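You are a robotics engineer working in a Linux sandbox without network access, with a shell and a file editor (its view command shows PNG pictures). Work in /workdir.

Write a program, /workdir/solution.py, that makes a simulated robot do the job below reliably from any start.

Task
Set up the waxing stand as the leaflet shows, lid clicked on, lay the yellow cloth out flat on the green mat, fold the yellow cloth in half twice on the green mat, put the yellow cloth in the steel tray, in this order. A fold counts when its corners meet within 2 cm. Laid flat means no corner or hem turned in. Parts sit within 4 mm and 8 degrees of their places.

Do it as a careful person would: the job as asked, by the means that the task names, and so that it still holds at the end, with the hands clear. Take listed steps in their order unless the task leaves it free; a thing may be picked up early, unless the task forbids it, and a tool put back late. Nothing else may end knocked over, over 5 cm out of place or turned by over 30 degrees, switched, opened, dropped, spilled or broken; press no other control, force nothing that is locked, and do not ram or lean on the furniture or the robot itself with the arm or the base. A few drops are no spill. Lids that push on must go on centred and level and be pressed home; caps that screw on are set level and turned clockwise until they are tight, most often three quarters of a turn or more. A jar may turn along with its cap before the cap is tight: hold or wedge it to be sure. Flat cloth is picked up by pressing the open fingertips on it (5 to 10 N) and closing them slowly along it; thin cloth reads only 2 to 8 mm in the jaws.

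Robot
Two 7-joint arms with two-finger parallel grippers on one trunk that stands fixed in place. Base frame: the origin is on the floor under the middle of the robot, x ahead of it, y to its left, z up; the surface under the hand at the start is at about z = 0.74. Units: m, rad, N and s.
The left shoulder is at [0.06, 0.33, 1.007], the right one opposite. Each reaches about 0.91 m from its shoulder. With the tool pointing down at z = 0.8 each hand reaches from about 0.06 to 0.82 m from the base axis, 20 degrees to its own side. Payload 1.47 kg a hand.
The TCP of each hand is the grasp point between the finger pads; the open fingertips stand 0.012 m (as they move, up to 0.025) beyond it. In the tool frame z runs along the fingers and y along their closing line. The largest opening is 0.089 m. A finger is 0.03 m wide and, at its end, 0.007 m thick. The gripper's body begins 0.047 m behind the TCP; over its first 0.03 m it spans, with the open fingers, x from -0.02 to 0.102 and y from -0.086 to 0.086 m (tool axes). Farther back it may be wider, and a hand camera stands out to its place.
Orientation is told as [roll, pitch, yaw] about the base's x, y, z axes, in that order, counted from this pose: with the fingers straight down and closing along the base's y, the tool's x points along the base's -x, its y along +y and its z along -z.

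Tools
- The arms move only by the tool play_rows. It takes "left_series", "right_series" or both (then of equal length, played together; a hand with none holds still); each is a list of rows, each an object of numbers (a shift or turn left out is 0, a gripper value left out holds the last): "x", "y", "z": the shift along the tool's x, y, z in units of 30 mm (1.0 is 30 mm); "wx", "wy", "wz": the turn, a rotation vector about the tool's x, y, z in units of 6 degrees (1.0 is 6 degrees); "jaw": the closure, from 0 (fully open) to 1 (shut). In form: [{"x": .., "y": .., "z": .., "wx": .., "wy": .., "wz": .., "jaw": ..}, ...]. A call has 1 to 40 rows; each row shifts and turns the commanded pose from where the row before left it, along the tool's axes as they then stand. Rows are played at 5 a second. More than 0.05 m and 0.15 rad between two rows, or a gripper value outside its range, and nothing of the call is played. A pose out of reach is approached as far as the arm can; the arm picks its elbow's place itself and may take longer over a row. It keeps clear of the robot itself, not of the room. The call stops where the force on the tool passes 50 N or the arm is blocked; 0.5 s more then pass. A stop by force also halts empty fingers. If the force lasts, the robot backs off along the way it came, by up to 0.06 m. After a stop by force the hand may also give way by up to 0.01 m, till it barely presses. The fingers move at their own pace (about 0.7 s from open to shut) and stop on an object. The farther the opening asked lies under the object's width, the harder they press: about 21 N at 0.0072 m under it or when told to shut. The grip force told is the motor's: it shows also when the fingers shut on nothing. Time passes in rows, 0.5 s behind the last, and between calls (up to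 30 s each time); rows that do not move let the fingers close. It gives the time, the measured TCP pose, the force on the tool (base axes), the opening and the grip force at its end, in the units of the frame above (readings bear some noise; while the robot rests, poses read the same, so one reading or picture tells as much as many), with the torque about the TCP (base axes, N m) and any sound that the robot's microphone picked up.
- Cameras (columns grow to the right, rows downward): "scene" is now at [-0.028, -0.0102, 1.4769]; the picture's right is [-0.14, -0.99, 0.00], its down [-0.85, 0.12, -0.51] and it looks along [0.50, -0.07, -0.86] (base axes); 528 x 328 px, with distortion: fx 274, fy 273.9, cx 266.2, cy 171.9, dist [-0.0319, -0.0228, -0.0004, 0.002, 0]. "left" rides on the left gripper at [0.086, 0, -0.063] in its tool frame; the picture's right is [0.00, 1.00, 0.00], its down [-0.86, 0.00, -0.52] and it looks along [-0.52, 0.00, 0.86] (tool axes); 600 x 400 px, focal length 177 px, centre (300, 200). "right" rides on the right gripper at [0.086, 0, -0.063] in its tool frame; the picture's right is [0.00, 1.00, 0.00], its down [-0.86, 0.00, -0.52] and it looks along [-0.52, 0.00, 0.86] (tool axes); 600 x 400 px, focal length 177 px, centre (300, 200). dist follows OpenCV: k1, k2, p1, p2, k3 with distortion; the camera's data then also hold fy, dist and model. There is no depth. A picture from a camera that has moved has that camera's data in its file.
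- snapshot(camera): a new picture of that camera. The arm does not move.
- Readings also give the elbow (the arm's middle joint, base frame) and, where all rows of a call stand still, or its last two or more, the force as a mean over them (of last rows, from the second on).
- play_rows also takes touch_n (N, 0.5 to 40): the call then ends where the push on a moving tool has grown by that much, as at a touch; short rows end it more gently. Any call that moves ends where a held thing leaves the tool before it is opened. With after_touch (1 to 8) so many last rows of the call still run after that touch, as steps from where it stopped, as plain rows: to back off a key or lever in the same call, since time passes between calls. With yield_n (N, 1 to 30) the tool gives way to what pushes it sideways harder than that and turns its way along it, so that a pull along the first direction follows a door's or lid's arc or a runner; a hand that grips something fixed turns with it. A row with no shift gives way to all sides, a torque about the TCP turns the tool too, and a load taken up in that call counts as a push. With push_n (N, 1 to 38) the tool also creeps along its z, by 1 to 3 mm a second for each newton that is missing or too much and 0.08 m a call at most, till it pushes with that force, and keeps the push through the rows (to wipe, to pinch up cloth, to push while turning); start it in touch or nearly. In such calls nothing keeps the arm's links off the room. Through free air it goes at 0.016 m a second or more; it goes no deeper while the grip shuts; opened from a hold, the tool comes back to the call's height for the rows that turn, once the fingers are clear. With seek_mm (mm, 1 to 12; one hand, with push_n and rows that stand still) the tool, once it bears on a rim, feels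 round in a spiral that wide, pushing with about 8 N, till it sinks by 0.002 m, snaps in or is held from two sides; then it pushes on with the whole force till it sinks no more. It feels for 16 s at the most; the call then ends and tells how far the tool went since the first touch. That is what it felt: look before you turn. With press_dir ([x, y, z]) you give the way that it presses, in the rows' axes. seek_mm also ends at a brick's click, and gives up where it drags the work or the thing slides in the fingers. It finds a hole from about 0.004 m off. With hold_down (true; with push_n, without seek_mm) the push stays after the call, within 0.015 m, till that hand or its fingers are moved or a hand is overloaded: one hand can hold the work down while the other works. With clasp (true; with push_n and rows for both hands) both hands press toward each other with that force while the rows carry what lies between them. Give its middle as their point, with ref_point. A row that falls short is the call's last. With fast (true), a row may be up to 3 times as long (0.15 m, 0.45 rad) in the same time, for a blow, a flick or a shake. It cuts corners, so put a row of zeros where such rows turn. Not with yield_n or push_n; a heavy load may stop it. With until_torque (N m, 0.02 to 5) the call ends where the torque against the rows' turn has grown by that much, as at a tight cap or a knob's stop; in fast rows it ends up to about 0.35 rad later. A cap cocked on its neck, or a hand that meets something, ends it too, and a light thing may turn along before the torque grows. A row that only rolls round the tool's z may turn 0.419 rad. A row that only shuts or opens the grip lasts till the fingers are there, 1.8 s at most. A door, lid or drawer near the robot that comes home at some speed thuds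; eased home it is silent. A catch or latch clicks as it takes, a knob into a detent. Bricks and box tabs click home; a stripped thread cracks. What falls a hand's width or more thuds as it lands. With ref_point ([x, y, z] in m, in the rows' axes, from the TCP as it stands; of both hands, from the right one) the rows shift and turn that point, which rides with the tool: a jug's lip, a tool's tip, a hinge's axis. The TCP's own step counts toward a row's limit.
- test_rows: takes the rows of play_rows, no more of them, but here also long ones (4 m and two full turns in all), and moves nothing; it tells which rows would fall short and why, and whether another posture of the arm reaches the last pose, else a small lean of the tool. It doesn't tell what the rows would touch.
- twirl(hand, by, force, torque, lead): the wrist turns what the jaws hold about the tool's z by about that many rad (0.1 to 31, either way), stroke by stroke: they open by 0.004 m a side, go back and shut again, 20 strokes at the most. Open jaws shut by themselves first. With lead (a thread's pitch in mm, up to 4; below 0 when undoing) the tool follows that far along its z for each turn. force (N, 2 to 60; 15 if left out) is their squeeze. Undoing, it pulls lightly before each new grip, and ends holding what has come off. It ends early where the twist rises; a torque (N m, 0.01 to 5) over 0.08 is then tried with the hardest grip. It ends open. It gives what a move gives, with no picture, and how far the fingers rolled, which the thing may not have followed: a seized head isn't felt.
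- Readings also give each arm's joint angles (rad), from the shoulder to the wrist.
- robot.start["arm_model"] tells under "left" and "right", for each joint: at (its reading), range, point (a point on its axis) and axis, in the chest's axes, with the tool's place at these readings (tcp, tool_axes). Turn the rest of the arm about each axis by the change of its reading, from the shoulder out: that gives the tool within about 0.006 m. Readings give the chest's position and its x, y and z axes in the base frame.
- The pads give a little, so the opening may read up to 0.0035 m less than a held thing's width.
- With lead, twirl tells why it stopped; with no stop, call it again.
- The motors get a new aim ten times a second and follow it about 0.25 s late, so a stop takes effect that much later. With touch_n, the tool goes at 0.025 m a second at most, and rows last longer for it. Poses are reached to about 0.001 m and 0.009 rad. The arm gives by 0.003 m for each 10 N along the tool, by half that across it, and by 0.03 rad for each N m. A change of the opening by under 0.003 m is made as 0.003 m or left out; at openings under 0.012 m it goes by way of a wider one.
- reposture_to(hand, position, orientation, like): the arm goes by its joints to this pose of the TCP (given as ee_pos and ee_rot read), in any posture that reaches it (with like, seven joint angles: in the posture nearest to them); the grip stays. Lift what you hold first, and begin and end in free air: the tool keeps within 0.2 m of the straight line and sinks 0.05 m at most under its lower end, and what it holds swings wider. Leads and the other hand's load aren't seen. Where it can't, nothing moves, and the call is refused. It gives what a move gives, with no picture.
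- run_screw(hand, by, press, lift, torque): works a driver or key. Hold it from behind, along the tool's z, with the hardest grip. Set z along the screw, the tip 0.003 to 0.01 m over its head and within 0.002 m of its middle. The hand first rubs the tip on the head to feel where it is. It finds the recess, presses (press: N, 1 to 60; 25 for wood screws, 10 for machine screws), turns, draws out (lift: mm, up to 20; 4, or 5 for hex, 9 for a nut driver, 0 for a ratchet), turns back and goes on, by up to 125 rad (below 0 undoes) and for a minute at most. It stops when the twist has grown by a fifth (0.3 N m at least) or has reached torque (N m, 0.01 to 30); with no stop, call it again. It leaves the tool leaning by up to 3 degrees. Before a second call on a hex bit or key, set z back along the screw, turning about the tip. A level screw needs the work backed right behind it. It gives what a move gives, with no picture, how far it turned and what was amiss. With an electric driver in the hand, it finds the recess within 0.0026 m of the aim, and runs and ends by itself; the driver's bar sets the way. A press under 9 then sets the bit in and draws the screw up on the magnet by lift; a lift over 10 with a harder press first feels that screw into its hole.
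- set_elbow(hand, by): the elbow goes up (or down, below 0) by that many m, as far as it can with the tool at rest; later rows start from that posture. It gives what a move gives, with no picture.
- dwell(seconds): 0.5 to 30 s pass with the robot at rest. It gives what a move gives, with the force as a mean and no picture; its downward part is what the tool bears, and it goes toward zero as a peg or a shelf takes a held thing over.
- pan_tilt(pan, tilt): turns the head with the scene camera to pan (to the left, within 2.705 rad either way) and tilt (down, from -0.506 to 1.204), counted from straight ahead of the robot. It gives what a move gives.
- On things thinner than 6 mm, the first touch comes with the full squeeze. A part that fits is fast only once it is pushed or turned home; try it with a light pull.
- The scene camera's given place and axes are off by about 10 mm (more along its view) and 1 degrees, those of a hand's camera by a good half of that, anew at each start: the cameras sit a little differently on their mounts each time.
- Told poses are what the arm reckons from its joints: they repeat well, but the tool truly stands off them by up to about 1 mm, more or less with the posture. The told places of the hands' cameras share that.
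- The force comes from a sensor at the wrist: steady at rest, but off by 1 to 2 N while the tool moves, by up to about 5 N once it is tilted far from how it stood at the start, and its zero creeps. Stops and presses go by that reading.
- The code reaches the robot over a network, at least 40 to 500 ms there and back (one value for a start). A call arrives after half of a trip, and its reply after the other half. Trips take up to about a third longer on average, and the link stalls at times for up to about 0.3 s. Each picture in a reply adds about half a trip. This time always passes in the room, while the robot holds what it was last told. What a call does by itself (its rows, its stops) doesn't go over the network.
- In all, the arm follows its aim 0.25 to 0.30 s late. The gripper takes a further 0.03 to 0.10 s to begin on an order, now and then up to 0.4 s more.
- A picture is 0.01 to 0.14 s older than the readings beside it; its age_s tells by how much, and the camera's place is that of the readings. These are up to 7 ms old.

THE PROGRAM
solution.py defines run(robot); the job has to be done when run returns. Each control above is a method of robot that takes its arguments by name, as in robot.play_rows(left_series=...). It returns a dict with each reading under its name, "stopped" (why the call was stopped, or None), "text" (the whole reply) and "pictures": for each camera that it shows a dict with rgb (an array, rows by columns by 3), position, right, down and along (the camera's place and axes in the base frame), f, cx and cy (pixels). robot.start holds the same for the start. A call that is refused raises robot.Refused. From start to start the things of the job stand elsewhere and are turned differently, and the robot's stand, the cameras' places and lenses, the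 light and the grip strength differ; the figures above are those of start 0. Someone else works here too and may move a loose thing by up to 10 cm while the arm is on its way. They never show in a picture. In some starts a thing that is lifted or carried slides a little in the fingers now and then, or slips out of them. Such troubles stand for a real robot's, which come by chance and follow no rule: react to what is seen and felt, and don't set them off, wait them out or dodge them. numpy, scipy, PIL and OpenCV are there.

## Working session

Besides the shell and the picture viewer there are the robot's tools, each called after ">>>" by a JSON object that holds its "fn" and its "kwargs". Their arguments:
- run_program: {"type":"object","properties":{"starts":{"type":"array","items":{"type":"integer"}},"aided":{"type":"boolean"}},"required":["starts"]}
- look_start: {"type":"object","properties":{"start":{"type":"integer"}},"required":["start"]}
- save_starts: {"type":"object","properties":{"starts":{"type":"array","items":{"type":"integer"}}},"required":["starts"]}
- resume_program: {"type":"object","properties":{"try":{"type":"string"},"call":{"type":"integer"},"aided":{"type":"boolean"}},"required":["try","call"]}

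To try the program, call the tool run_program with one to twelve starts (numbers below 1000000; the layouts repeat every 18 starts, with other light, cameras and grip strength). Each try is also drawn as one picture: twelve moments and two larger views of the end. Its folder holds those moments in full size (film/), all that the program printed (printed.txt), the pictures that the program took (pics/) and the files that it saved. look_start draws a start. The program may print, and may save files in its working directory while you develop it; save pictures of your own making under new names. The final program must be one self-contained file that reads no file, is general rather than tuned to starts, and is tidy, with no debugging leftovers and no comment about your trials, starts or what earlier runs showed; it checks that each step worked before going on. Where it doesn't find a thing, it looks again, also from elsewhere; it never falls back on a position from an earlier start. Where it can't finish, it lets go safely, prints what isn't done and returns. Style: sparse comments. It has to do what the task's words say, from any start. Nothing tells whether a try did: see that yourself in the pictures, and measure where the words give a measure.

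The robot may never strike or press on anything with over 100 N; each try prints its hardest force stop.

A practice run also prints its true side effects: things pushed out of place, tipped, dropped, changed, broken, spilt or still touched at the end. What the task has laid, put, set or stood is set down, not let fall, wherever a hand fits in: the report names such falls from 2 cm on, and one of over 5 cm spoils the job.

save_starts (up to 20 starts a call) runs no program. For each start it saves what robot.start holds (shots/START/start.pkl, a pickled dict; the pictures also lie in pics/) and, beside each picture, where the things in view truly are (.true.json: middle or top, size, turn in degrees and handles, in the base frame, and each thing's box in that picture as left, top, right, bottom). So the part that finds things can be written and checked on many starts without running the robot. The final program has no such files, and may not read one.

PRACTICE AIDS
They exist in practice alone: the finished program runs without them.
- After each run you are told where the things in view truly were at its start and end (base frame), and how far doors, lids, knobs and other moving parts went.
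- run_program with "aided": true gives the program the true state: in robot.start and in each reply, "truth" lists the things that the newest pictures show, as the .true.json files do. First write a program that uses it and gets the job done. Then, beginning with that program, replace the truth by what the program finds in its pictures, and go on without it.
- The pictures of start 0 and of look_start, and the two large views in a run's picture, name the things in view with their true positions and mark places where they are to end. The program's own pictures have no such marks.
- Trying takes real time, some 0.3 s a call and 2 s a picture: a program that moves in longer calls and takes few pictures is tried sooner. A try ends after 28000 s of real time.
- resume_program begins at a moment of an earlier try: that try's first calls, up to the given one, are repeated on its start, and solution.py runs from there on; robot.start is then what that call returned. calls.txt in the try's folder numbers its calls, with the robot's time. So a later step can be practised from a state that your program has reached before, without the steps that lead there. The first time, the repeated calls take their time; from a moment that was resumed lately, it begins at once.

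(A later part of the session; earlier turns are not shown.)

View /workdir/v/a.png

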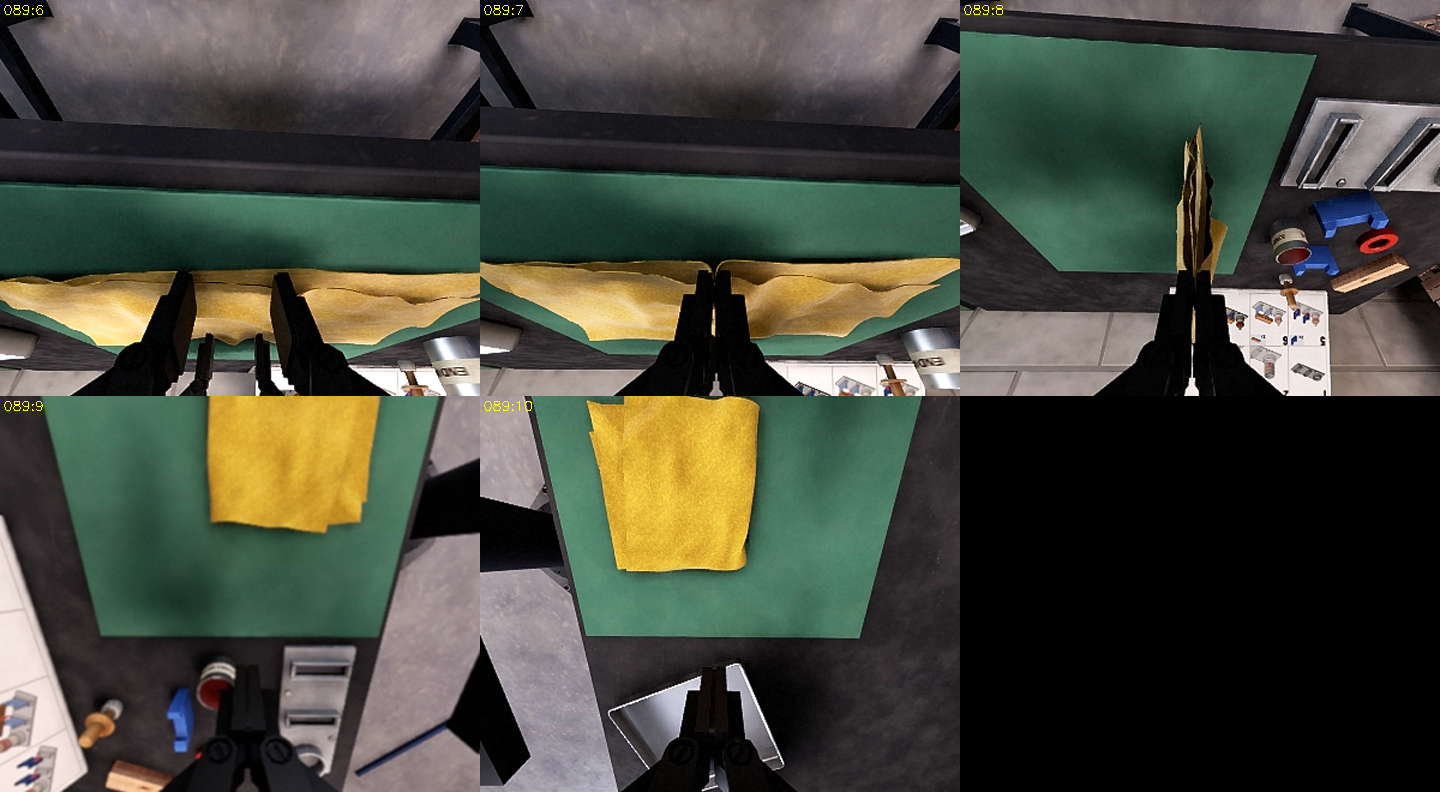

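```bash
cd /workdir; ls; ls dev; wc -l dev/*.py; cat dev/cloth.py
```

```text
__pycache__
at.py
crop.py
dev
last.sh
lg.sh
mk.sh
mont.py
pics
pinchstat.py
pp.py
pr.sh
runs
shots
solution.py
st.sh
start0
sv.py
sv.sh
v
base0.py
cal29.py
cam.py
cloth.py
cloth_v1.py
cloth_v2.py
cloth_v3.py
dbg.py
lay.py
log.py
motion.py
mounts.pkl
off.py
run_cloth.py
run_flat.py
run_spread.py
run_stand.py
run_var.py
run_x.py
site.py
stand.py
sum.py
t_cal.py
t_over.py
t_parts.py
t_tray.py
variant
vision.py
    77 dev/base0.py
    21 dev/cal29.py
     6 dev/cam.py
   553 dev/cloth.py
   452 dev/cloth_v1.py
   521 dev/cloth_v2.py
   548 dev/cloth_v3.py
   121 dev/dbg.py
    13 dev/lay.py
    80 dev/log.py
   224 dev/motion.py
    16 dev/off.py
    29 dev/run_cloth.py
    19 dev/run_flat.py
    23 dev/run_spread.py
     7 dev/run_stand.py
     6 dev/run_var.py
     6 dev/run_x.py
   180 dev/site.py
   314 dev/stand.py
    17 dev/sum.py
    38 dev/t_cal.py
    21 dev/t_over.py
    22 dev/t_parts.py
    17 dev/t_tray.py
   232 dev/vision.py
  3563 total


CLOTH = 0.316
LYING = MAT_TOP + 0.002
SHUT = fingertip(0)
CORNERS = np.array([[1, -1], [1, 1], [-1, 1], [-1, -1]])


class Slipped(Trouble):
    pass


def across(v):
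    return np.array([-v[1], v[0]])


def swung(pose, lean):
    """The pose leaned further about the shut fingertips."""
    leaned = Pose(pose.p, pose.yaw, pose.lean + lean)
    return leaned.shifted(SHUT * (pose.R[:, 2] - leaned.R[:, 2]))


def hands_apart(poses, width=0.003):
    return clearance(poses['left'], width, hand_points(poses['right'], width))


class Silhouette:
    """The largest yellow patch around a point, as seen from above."""

    def __init__(self, views, centre, half, z=LYING, cell=0.001, least=0.35):
        plan = self.plan = Plan(centre - half, centre + half, cell)
        total = weights = 0
        for view in views:
            laid = plan.of(view, view.tone('yellow'), z)
            weight = np.isfinite(laid) / np.linalg.norm(level(plan.xy, z) - view.position, axis=-1) ** 8
            total, weights = total + weight * np.nan_to_num(laid), weights + weight
        image = cv2.GaussianBlur((total / np.maximum(weights, 1e-9)).astype(np.float32), (0, 0), 1)
        labels, count = ndimage.label(ndimage.binary_opening(image > least, iterations=2))
        self.mask = ndimage.binary_fill_holes(labels == 1 + np.argmax(np.bincount(labels.ravel(), minlength=2)[1:]))
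        self.share = self.mask.sum() * (cell / CLOTH) ** 2
        if self:
            self.mask |= ndimage.binary_dilation(self.mask, iterations=4, mask=image > least)
            edge = max(cv2.findContours(self.mask.astype(np.uint8), cv2.RETR_EXTERNAL, cv2.CHAIN_APPROX_NONE)[0], key=len)
            self.points, self.edge = plan.xy[self.mask], plan.xy[edge[:, 0, 1], edge[:, 0, 0]]
            self.centre = self.points.mean(0)
            self.whole = not (ndimage.binary_dilation(self.mask, iterations=2) & (weights == 0)).any()

    def __bool__(self):
        return bool(self.share > 0.03)

    def thickest(self):
        depth = ndimage.distance_transform_edt(self.mask)
        return self.plan.xy[np.unravel_index(depth.argmax(), depth.shape)]

    def tip(self, way, within=0.05):
        """The point that lies farthest that way, and the direction from it into the cloth."""
        reach = self.edge @ unit(way)
        tip = self.edge[reach > reach.max() - 0.0015]
        tip = tip[np.linalg.norm(tip - tip[len(tip) // 2], axis=1) < 0.02].mean(0)
        return tip, unit(self.points[np.linalg.norm(self.points - tip, axis=1) < within].mean(0) - tip)

    def crossing(self, point, way, within=0.02):
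        """Where the outline is met from the point, going that way."""
        beside = self.edge[np.abs((self.edge - point) @ across(way)) < within]
        reach = (beside - point) @ way
        return point + way * np.median(reach[reach > reach.max() - 0.03])

    def line(self, a, b, begin, end):
        """A straight fit to the outline beside that part of the way from a to b, as a point and a direction."""
        way = unit(b - a)
        along, off = (self.edge - a) @ way, (self.edge - a) @ across(way)
        use = (along > begin) & (along < end) & (np.abs(off) < 0.035)
        if use.sum() < 10:
            return a, way
        slope, offset = np.polyfit(along[use], off[use], 1)
        return a + offset * across(way), unit(way + slope * across(way))

    def corners(self, yaw=0.0, begin=0.02, end=0.08):
        """The four tips, anticlockwise from the far right, and where the hems beside them would meet."""
        tips = np.array([self.tip(turned(way, yaw))[0] for way in CORNERS])
        meets = []
        for i, tip in enumerate(tips):
            (p, u), (q, v) = (self.line(tip, tips[(i + k) % 4], begin, end) for k in (1, -1))
            meet = p + u * ((q - p) @ across(v)) / np.copysign(max(abs(u @ across(v)), 0.3), u @ across(v))
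            meets.append(meet if np.linalg.norm(meet - tip) < 0.04 else tip)
        return tips, np.array(meets)


class Pinch:
    """The pads land on two points; the second stays where it is, unless they are to meet half way."""

    def __init__(self, outer, inner, yaw=None, centred=False, lean=0.0, step=0.0):
        self.way, self.width = unit(inner - outer), np.linalg.norm(inner - outer)
        self.middle, self.yaw, self.lean, self.step = (outer + inner) / 2, yaw, lean, step
        self.shift = 0 if centred else self.width / 2

    @staticmethod
    def inside(point, inward, begin, end, yaw=None, centred=False, lean=0.0, step=0.0):
        return Pinch(point + begin * inward, point + end * inward, yaw, centred, lean, step)


class Cloth:
    """Handles the cloth with both hands."""

    def __init__(self, site):
        self.site, self.body = site, site.body
        self.tray, self.pinched = None, {}
        self.centre = site.mat[:2] + [np.interp(site.mat[0], (0.42, 0.58), (0.015, -0.015)), -0.008]

    def spot(self, ahead, aside, z):
        return at(self.centre + [ahead, aside], z)

    def aside(self, hand):
        side = SIDE[hand]
        y = side * max(0.42, side * self.centre[1] + 0.42)
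        self.site.travel(hand, Pose([0.36, y, 1.05], side * 1.6), floor=0.92)

    def look_at(self, hand, point, height=0.2, yaw=None, half=0.2, **options):
        view = self.site.look_from(hand, at(point, MAT_TOP + height), yaw, jaw=1)
        return Silhouette([view], np.asarray(point[:2]), half, **options)

    def survey(self):
        """Both hands look at their halves of the mat."""
        mat = self.site.mat
        self.bring({h: Pose(at(mat[:2] + [0.05 - 0.1 * mat[0], side * 0.16], 0.945), side * np.pi / 2, (0, -side * 0.18))
                    for h, side in SIDE.items()}, jaw=1)
        seen = Silhouette([self.site.look(h) for h in HANDS], mat[:2], 0.25)
        if seen:
            tips, meets = seen.corners()
            log('survey', round(seen.share, 3), seen.whole, 'blunt', (np.linalg.norm(tips - meets, axis=1) * 1000).round(), 'sides', (np.linalg.norm(tips - np.roll(tips, -1, 0), axis=1) * 1000).round()); cloth_truth(); show(seen, *tips, *meets)
        return seen

    def bring(self, poses, jaw=None, floor=0.81):
        """Takes empty hands to their poses; together if the way is clear."""
        site, body = self.site, self.body
        if len(poses) == 2:
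            routes = {h: [drawn_in(h, p.raised(max(p.p[2], floor))) for p in (body.aim[h], goal)] + [goal] for h, goal in poses.items()}
            tracks, cloud = body.steps(routes, 0.05), site.cloud()
            if all(hands_apart(dict(zip(tracks, pair)), 0.06) > 0.015 and
                   all(site.room(p, 0.06, cloud) > 0.008 and stretch(h, p) > 0.135 for h, p in zip(tracks, pair))
                   for pair in zip(*tracks.values())) and body.follow(routes, jaw=jaw, rest=2):
                return [site.tuck(h) for h in poses]
        for hand in sorted(poses, key=lambda h: -site.room(poses[h], OPENING, site.other_hand(h))):
            if not site.travel(hand, poses[hand], floor, jaw.get(hand) if isinstance(jaw, dict) else jaw):
                site.travel(hand, poses[hand], floor + 0.05)

    @staticmethod
    def touching(hand, point, yaw, width, z, least=0.0):
        """The pose that has the fingertips' lowest edge at the point, leaning across the jaws if the reach needs it."""
        way = heading(yaw) * np.sign(np.cos(yaw - azimuth(hand, point)))
        for lean in np.arange(least, 0.7, 0.02):
            pose = Pose(at(point, z), yaw, lean * way)
            low = fingertip(width) * pose.R[:, 2] - 0.015 * at(way * np.cos(lean) * min(0.7, 8 * lean), np.sin(lean))
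            pose = pose.shifted(-low)
            if stretch(hand, pose.shifted(0.04 * UP)) < ARM_SPAN:
                break
        return pose

    def pinch_pose(self, hand, pinch, z, cloud):
        options = []
        for turn in (-np.pi / 2, np.pi / 2):
            yaw = own_yaw(hand, pinch.middle, bearing(pinch.way) + turn)
            pose = self.touching(hand, pinch.middle, yaw, pinch.width, z, pinch.lean)
            pose = swung(pose, pinch.step / (pinch.width + 0.007) * pinch.way)
            wish = self.body.aim[hand].yaw if pinch.yaw is None else pinch.yaw
            cost = strain(hand, pose) + abs(yaw - wish) * (0.2 if pinch.yaw is None else 2)
            options.append((cost + 500 * max(0, 0.01 - self.site.room(pose, pinch.width, cloud)), turn, pose))
        return min(options)[2]

    def press(self, poses, jaws, push):
        """Sets the fingertips down on the cloth."""
        body = self.body
        self.bring({h: p.shifted(0.04 * UP) for h, p in poses.items()}, {h: jaws[h] for h in poses})
        body.follow({h: [p] for h, p in poses.items()}, step=0.02, rest=1)
        self.bear(jaws, push)

    def bear(self, jaws, push):
        for _ in range(3):
            self.slide({h: self.body.aim[h] for h in jaws}, {h: [jaw] * 5 for h, jaw in jaws.items()}, push)
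            if all(self.body.force(h)[2] > push / 2 for h in jaws):
                break

    def slide(self, goals, jaws, push):
        """Moves the hands along the table and their jaws through the given closures, pressing all the while."""
        body, series = self.body, {}
        for hand, goal in goals.items():
            rows = body.rows_through([body.aim[hand].toward(goal, t) for t in np.linspace(0, 1, len(jaws[hand]) + 1)])
            series[hand + '_series'] = [dict(row, jaw=float(j)) for row, j in zip(rows + [{}] * 2, np.pad(jaws[hand], (0, 2), 'edge'))]
        way = {'press_dir': [float(v) for v in -body.aim[hand].R[2]]} if len(goals) == 1 else {}
        body.call('play_rows', **series, push_n=push, **way)
        body.aim.update({h: body.pose(h) for h in goals})

    def drag(self, shifts, jaws, push):
        self.slide({h: self.body.aim[h].shifted(at(shift, 0)) for h, shift in shifts.items()}, jaws, push)

    def imbalance(self, hand):
        """Where the load lies between the pads, from -1 to 1 along the tool's y."""
        body, R = self.body, self.body.aim[hand].R
        force, torque = body.force(hand) @ R, np.array(body.state[hand + '_torque']) @ R
        return float(np.clip((torque[0] + SHUT * force[1]) / min(force[2], -1) / (body.width(hand) / 2 + 0.0035), -1, 1))

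    def level_pads(self, jaws, push):
        """Rocks the hands till both pads bear: one that only hovers doesn't take the cloth along."""
        aim = self.body.aim
        for gain in (0.022, 0.018, 0.018, 0.015, 0.015):
            off = {h: self.imbalance(h) for h in jaws}
            log('  imbalance', np.array(list(off.values())).round(2), [self.body.force(h)[2] for h in jaws])
            if max(map(abs, off.values())) < 0.25:
                break
            self.slide({h: swung(aim[h], gain * o * abs(o) ** 0.5 * aim[h].R[:2, 1]) for h, o in off.items()},
                       {h: [j] * 2 for h, j in jaws.items()}, push)

    def rise(self, hands, by=0.04, **options):
        self.body.follow({h: [drawn_in(h, self.body.aim[h].shifted(by * UP))] for h in hands}, step=0.02, **options)

    def pinch(self, pinches, push=7, top=LYING):
        """Pinches up the cloth and lifts it a little; tells whether each of the hands has it."""
        poses, cloud = {}, self.site.cloud()
        for hand, pinch in pinches.items():
            other = [self.site.other_hand(hand)] * (len(pinches) == 1) + [hand_points(p, pinch.width) for p in poses.values()]
            poses[hand] = self.pinch_pose(hand, pinch, top + 0.004, np.concatenate([cloud] + other))
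        if len(poses) == 2 and hands_apart(poses, pinch.width) < 0.008:
            log('too close')
            return False
        self.press(poses, {h: jaw_for(p.width) for h, p in pinches.items()}, push)
        return self.gather(pinches, push)

    def close(self, pinches, push):
        jaws = {h: jaw_for(p.width) for h, p in pinches.items()}
        if not any(p.step for p in pinches.values()):
            self.level_pads(jaws, push)
        self.drag({h: p.shift * p.way for h, p in pinches.items()}, {h: np.linspace(j, 1, 9)[1:] for h, j in jaws.items()}, push)
        self.pinched.update({h: self.body.aim[h] for h in pinches})
        log('pinched', [(self.body.aim[h].p, self.body.aim[h].lean.round(2), self.body.width(h)) for h in pinches])
        for _ in range(2):
            self.rise(pinches, 0.012, jaw=1, rest=2)
            if all(self.body.width(h) < 0.004 for h in pinches):
                break
        log('lifted', [self.body.width(h) for h in pinches]); cloth_truth()

    def gather(self, pinches, push):
        """Closes the pads along the cloth; a hand that has too little of it gathers more at the same place."""
        body = self.body
        self.close(pinches, push)
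        for _ in range(2):
            weak = {h: Pinch.inside(body.aim[h].p[:2], p.way, -0.016, 0.016, centred=True)
                    for h, p in pinches.items() if body.width(h) < 0.0014}
            if weak:
                jaws = {h: jaw_for(p.width) for h, p in weak.items()}
                body.grip(weak, [jaw_for(0.032)] * 2)
                self.rise(weak, -0.007)
                self.bear(jaws, push)
                self.close(weak, push)
        return self.holding(*pinches)

    def holding(self, *hands):
        return all(self.body.width(h) > 0.001 for h in hands)

    def carry(self, routes, step=0.03, **options):
        body = self.body
        for leg in zip(*routes.values()):
            for _ in range(3):
                arrived = body.follow({h: [p] for h, p in zip(routes, leg)}, step=step, **options)
                if not self.holding(*routes):
                    raise Slipped('the cloth slipped out of the fingers')
                for hand in routes:
                    self.site.tuck(hand)
                if arrived:
                    break

    @staticmethod
    def held(hand, point, yaw):
        return reaching(hand, point, yaw, most=1.2)

    def let_go(self, *hands):
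        self.body.grip(hands, [jaw_for(0.03)] * 2)
        self.rise(hands, 0.06)
< truncated lines 354-362 >
...          return seen.thickest()
        raise Trouble('the yellow cloth is not to be seen')

    def view_heap(self):
        """Finds the cloth, and at first the tray that it lies in."""
        site, point = self.site, self.find()
        for attempt in range(4):
            view = site.look_from('right', at(point, 1.08 + 0.03 * attempt), jaw=1, behind=0.06)
            for place in TRAY.search([view], point - 0.12, point + 0.12) if self.tray is None else []:
                self.tray = place
            seen = Silhouette([view], point, 0.27, TABLE + 0.015, least=0.45)
            if seen and seen.whole and self.tray is not None:
                break
            point = seen.centre if seen else self.find()
        if not seen:
            raise Trouble('the yellow cloth is not to be seen')
        return seen

    def over_rim(self, point):
        """How far the point lies outside the tray's rim, and the way along the rim there."""
        local = turned(point - self.tray[:2], -self.tray[2])
        return np.abs(local).max() - 0.109, heading(self.tray[2] + np.pi / 2 * (abs(local[0]) > abs(local[1])))

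    def take_heap(self):
        """Takes the cloth with the right hand by the tip that sticks out most."""
        for attempt in range(5):
            seen = self.view_heap()
            middle = self.tray[:2] if self.over_rim(seen.centre)[0] < 0 else seen.centre
            tip, inward = seen.tip(max(seen.edge - middle, key=np.linalg.norm), 0.06)
            place = tip + (0.038 + 0.012 * attempt) * inward
            outside, along = self.over_rim(place)
            log('heap', self.tray, tip, inward, place, outside, seen.whole); show(seen, tip, place)
            if self.pinch({'right': Pinch.inside(place, along if abs(outside) < 0.04 else across(inward), -0.022, 0.022, -np.pi, True)},
                          top=TABLE + 0.03):
                return
            self.let_go('right')
        raise Trouble('the cloth could not be picked up')

    def trail(self, end, low):
        """Lets the cloth hang from the right hand and draws it out over the mat, to the right."""
        here, ahead = self.body.aim['right'], np.interp(self.centre[0], (0.4, 0.65), (0.04, -0.1))
        start, end = self.spot(ahead, 0.13, 1.19), self.spot(ahead, end, low)
        way = [at((here.p + start) / 2 if here.p[1] > self.centre[1] - 0.2 else here.p, start[2]), start]
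        way += list(np.linspace(start - 0.06 * UP, end, 4))
        yaws = np.interp(range(len(way)), (0, 1), (here.yaw, -np.pi))
        self.carry({'right': [self.held('right', p, yaw) for p, yaw in zip(way, yaws)]}, step=0.04)
        log('trailed'); cloth_truth()
        return end[:2]

    def take_tip(self, way, above, yaw):
        """Pinches a single layer by the tip that points that way, with the left hand."""
        for depth in (0.042, 0.056, 0.07):
            seen = self.look_at('left', above, 0.22, yaw)
            if not seen:
                return False
            tip, inward = seen.tip(way, 0.06)
            log('tip', tip, inward); show(seen, tip)
            pinch = Pinch.inside(tip + depth * inward, across(inward), -0.02, 0.02, yaw, centred=True)
            if self.pinch({'left': pinch}) and (self.body.width('left') < 0.00225 or depth > 0.06):
                return True
            self.let_go('left')
        return False

    def pair(self, ahead, z, gap, yaws):
        return {h: [self.held(h, self.spot(ahead, side * gap / 2, z), yaws[h])] for h, side in SIDE.items()}

    def tension(self):
        return (self.body.force('right') - self.body.force('left'))[1] / 2

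    def hang(self, ahead, depth, apart, yaws):
        """Lifts the cloth till it hangs taut between the hands; gives their height and distance."""
        body, top = self.body, MAT_TOP + SHUT + depth + 0.015
        here = {h: body.aim[h] for h in HANDS}
        gap = np.clip(np.linalg.norm(here['left'].p - here['right'].p) - 0.015, 0.15, apart)
        there = self.pair(ahead, top, gap, yaws)
        for turn in (0.5, 1, 0):
            half = {h: self.held(h, (here[h].p + there[h][0].p) / 2 + 0.03 * UP, here[h].toward(there[h][0], turn).yaw) for h in HANDS}
            room = min(hands_apart(dict(zip(HANDS, pair))) for pair in zip(*body.steps({h: [half[h]] + there[h] for h in HANDS}, 0.05).values()))
            if room > 0.008:
                break
        else:
            raise Slipped('the hands are in the way of each other')
        self.carry({h: [half[h]] + there[h] for h in HANDS}, rest=2)
        slack, trace = self.tension(), []
        while gap < apart - 0.001:
            gap = min(apart, gap + 0.009)
            self.carry(self.pair(ahead, top, gap, yaws), rest=2)
            trace.append(round(self.tension() - slack, 1))
            if self.tension() > slack + 1.2:
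                gap -= 0.006
                break
        log('hanging', round(gap, 3), 'room', round(room, 3), round(slack, 1), trace); cloth_truth()
        return top, gap

    def lay(self, begin, end, depth, apart, yaws, low=0.825):
        begin, end = np.clip([begin, end], 0.23 - self.centre[0], [0.88, 0.9] - self.centre[0])
        top, gap = self.hang(begin, depth, apart, yaws)
        for share in (0, 0.5, 1):
            self.carry(self.pair(begin + share * (end - begin), top - 0.025 + share * (low - top + 0.025), gap, yaws))
        log('laid'); cloth_truth()
        return gap

    def open_up(self):
        """From any state to lying roughly open, with two corners free at the near side."""
        self.aside('left')
        self.take_heap()
        hand, yaws = self.trail(-0.35, 0.84), {h: side * np.pi for h, side in SIDE.items()}
        if not self.take_tip([0, 1], hand + [0, 0.36], 4.7):
            return False
        self.lay(-0.19, 0.11, 0.27, 0.34, yaws)
        self.let_go('left')
        if not self.take_tip([-1, 0], self.spot(0.02, 0.02, 0), np.pi):
            return False
        self.lay(-0.19, 0.14, 0.31, 0.255, yaws)
        self.let_go(*HANDS)
        return True

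    def spread(self, seen):
        """Lifts the cloth by its near corners, lays it down again and smooths out the pinches."""
        outer, inner, yaws = 0.014, 0.052, {'left': 0.25 * np.pi, 'right': -1.25 * np.pi}
        if not self.pinch({h: Pinch.inside(*seen.tip([-1, side]), outer, inner, yaws[h]) for h, side in SIDE.items()}):
            self.let_go(*HANDS)
            return False
        end = inner / np.sqrt(2) - CLOTH / 2
        gap = self.lay(0.19, end + 0.025, CLOTH, -2 * end, yaws, low=0.8)
        self.carry(self.pair(end + 0.012, 0.79, gap, yaws))
        self.carry(self.pair(end + 0.024, 0.772, gap, yaws), step=0.006)
        self.bear({h: 1 for h in HANDS}, 4); cloth_truth('down')
        jaws = np.linspace(jaw_for(0.012), jaw_for(inner - outer), 8)
        self.drag({h: unit([-1, side]) * (inner - outer) / 2 for h, side in SIDE.items()}, {h: jaws for h in HANDS}, 4)
        cloth_truth('opened')
        self.drag({h: np.array([-0.024, side * 0.003]) for h, side in SIDE.items()}, {h: jaws[[-1] * 6] for h in HANDS}, 4)
        self.rise(HANDS)
        return True

    def square_up(self, seen):
        """Draws the corners to those of a true square, each pair of opposite ones together."""
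        tips, meets = seen.corners()
        model, middle = CORNERS * CLOTH / 2, meets.mean(0)
        yaw = np.angle(np.sum(((meets - middle) @ [1, 1j]) * np.conj(model @ [1, 1j])))
        shifts = self.centre + np.clip(middle - self.centre, -0.015, 0.015) + turned(model, np.clip(yaw, -0.05, 0.05)) - meets
        log('shifts', (shifts * 1000).round().tolist(), 'blunt', (np.linalg.norm(meets - tips, axis=1) * 1000).round())
        pairs = sorted(({'left': 1, 'right': 3}, {'left': 2, 'right': 0}), key=lambda p: np.linalg.norm(meets[p['left']] - meets[p['right']]))
        moved = False
        for pair in pairs:
            if max(np.linalg.norm(shifts[i]) for i in pair.values()) > 0.006:
                points = {h: meets[i] + 0.045 * unit(middle - meets[i]) for h, i in pair.items()}
                self.press({h: self.touching(h, p, azimuth(h, p) + SIDE[h] * (0.6 if np.linalg.norm(p - SHOULDER[h][:2]) < 0.66 else 3.14), 0, LYING + 0.004) for h, p in points.items()},
                           {h: 1 for h in HANDS}, 4)
                steps = int(max(np.linalg.norm(shifts[i]) for i in pair.values()) / 0.006) + 2
                self.drag({h: shifts[i] for h, i in pair.items()}, {h: [1] * steps for h in HANDS}, 4)
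                self.rise(HANDS)
                moved = True
        return moved

    def fold(self, way, end):
        """Lifts the cloth by the line between the hands and lays both halves down together, going that way."""
        body, poses = self.body, self.pinched
        middle = np.mean([p.p + SHUT * p.R[:, 2] for p in poses.values()], 0)[:2]

        def to(*points, **options):
            self.carry({h: [self.leaning(h, p.shifted(at(xy - middle, z))) for xy, z in points] for h, p in poses.items()}, step=0.02, **options)

        top = CLOTH / 2 + 0.011
        to((middle, top))
        to((end - 0.19 * way, top), rest=3); refresh('right'); cloth_truth('hang')
        to((end - 0.16 * way, top - 0.035), (end, 0.005)); cloth_truth('down')
        body.grip(HANDS, [jaw_for(0.02)])
        body.follow({h: [self.leaning(h, body.aim[h].shifted(at(0.04 * way, z))) for z in (0, 0.05)] for h in HANDS}, step=0.012)

    @staticmethod
    def leaning(hand, pose):
        way = pose.R[:2, 0] * np.sign(pose.R[:2, 0] @ heading(azimuth(hand, pose.p)))
        for lean in np.arange(0, 0.6, 0.02):
            if stretch(hand, swung(pose, lean * way)) < ARM_SPAN:
                break
        return swung(pose, lean * way)

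    def fold_once(self, seen, offset=0.007):
        """The far half goes below and is left a little longer, so that its hem can be pinched afterwards."""
        meets = seen.corners()[1]
        middles = {'left': (meets[1] + meets[2]) / 2, 'right': (meets[0] + meets[3]) / 2}
        left = unit(middles['left'] - middles['right'])
        ahead = -across(left)
        if not self.pinch({h: Pinch.inside(middles[h] - side * 0.014 * left - (offset + 0.0015) / 2 * ahead, ahead, -0.022, 0.022, side * 1.57, True)
                           for h, side in SIDE.items()}):
            self.let_go(*HANDS)
            return False
        self.fold(ahead, self.centre + [np.interp(self.centre[0], (0.42, 0.55), (0.12, 0.02)), 0])
        return True

    def fold_again(self, seen, back=0.0, lean=0.4, inset=0.002, width=0.044):
        body = self.body
        meets = seen.corners(begin=0.015, end=0.07)[1]
        hem, fold = (meets[2] + meets[3]) / 2, (meets[0] + meets[1]) / 2
        left = unit(meets[1] + meets[2] - meets[0] - meets[3])
        ahead, middle = -across(left), (hem + fold) / 2
        hem, fold = seen.crossing(middle, -ahead), seen.crossing(middle, ahead)
        near, far = HANDS if fold[1] < 0 and fold[0] > 0.6 or fold[1] < -0.15 else HANDS[::-1]
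        log('fold 2', hem, fold, near)
        pinches = {h: Pinch.inside(p, left, -width / 2, width / 2, SIDE[h] * np.pi, True) for h, p in ((near, hem), (far, fold - 0.013 * ahead))}
        jaws = {h: jaw_for(width) for h in HANDS}
        edge = Pose(at(hem + (inset + 0.015 * np.cos(lean)) * ahead, LYING + 0.015 * np.sin(lean)), own_yaw(near, hem, bearing(ahead)), lean * ahead)
        poses = {near: edge.shifted(-(fingertip(width) + 0.003) * edge.R[:, 2]), far: self.pinch_pose(far, pinches[far], LYING + 0.004, self.site.cloud())}
        if back:
            self.aside(far)
            flat = Pose(at(hem + (inset + 0.015 - back) * ahead, LYING + 0.004 + fingertip(width)), edge.yaw)
            self.press({near: flat}, {near: jaws[near]}, 5)
            self.level_pads({near: jaws[near]}, 5)
            self.drag({near: back * ahead}, {near: [jaws[near]] * 3}, 5)
            rocked = swung(body.aim[near], lean * ahead).shifted(at(-0.015 * (1 - np.cos(lean)) * ahead, 0.015 * np.sin(lean)))
            self.slide({near: rocked}, {near: [jaws[near]] * 6}, 6)
            self.press({far: poses[far]}, jaws, 7)
        else:
            self.press(poses, jaws, 7)
        self.site.look(near)
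        if not self.gather(pinches, 7):
            self.let_go(*HANDS)
            return False
        self.site.look(near)
        self.fold(-left, middle - 0.08 * left)
        return True

    def find_tray(self):
        site, near = self.site, self.tray[:2]
        for height, within in ((1.06, 0.13), (1.14, 0.25)):
            view = site.look_from('right', at(near, height), jaw=1, behind=0.06)
            for self.tray in TRAY.search([view], near - within, near + within):
                log('tray', self.tray, TRAY.last, [(t['centre'], t['yaw']) for t in true('steel tray')])
                return
        raise Trouble('the steel tray is not to be seen')

    def stow(self, seen, inner=0.032, step=0.004):
        """Takes the folded cloth by the middle of its last fold and lays it into the tray."""
        body, hand = self.body, 'right'
        meets = seen.corners(begin=0.015, end=0.07)[1]
        fold, hem = (meets[0] + meets[3]) / 2, (meets[1] + meets[2]) / 2
        inward = unit(hem - fold)
        fold, hem = seen.crossing(fold, -inward), seen.crossing(hem, inward)
        log('stow', fold, hem)
        if not self.pinch({hand: Pinch.inside(fold, inward, -0.014, inner, -np.pi, step=step)}, top=LYING + 0.004):
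            self.let_go(hand)
            return False
        here = body.aim[hand]
        turn = wrap(self.tray[2] - bearing(inward), np.pi / 2)
        way, depth = -turned(inward, turn), CLOTH / 2 - inner + 0.01
        end, top = depth - CLOTH / 4, MAT_TOP + SHUT + depth + 0.012
        self.carry({hand: [self.held(hand, at(here.p[:2] + 0.04 * k * inward, z), here.yaw) for k, z in ((0.7, top - 0.07), (1, top + 0.025))]}, step=0.02)
        refresh(hand); cloth_truth('hang')
        path = ((-0.2, top + 0.025), (-0.18, top), (-0.15, top - 0.03), (0, 0.78))
        self.carry({hand: [self.held(hand, at(self.tray[:2] + (end + s) * way, z), here.yaw + turn) for s, z in path]}, step=0.02)
        refresh(hand); cloth_truth('down')
        body.grip([hand], [jaw_for(0.03)])
        body.go(hand, *(drawn_in(hand, body.aim[hand].shifted(at(s * way, z))) for s, z in ((0.025, 0.008), (0.03, 0.07))), step=0.012)
        return True

    def put_down(self):
        """Lays whatever the hands still hold onto the mat."""
        body = self.body
        hands = [h for h in HANDS if self.holding(h) and body.width(h) < 0.015]
        for hand in HANDS:
            if hand not in hands:
                self.aside(hand)
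        if hands:
            middle = np.mean([body.aim[h].p for h in hands], 0)
            body.follow({h: [self.held(h, body.aim[h].p - middle + self.spot(0.05, 0, z), body.aim[h].yaw) for z in (max(middle[2], 0.9), 0.8)]
                         for h in hands}, step=0.03)
            self.let_go(*hands)
```

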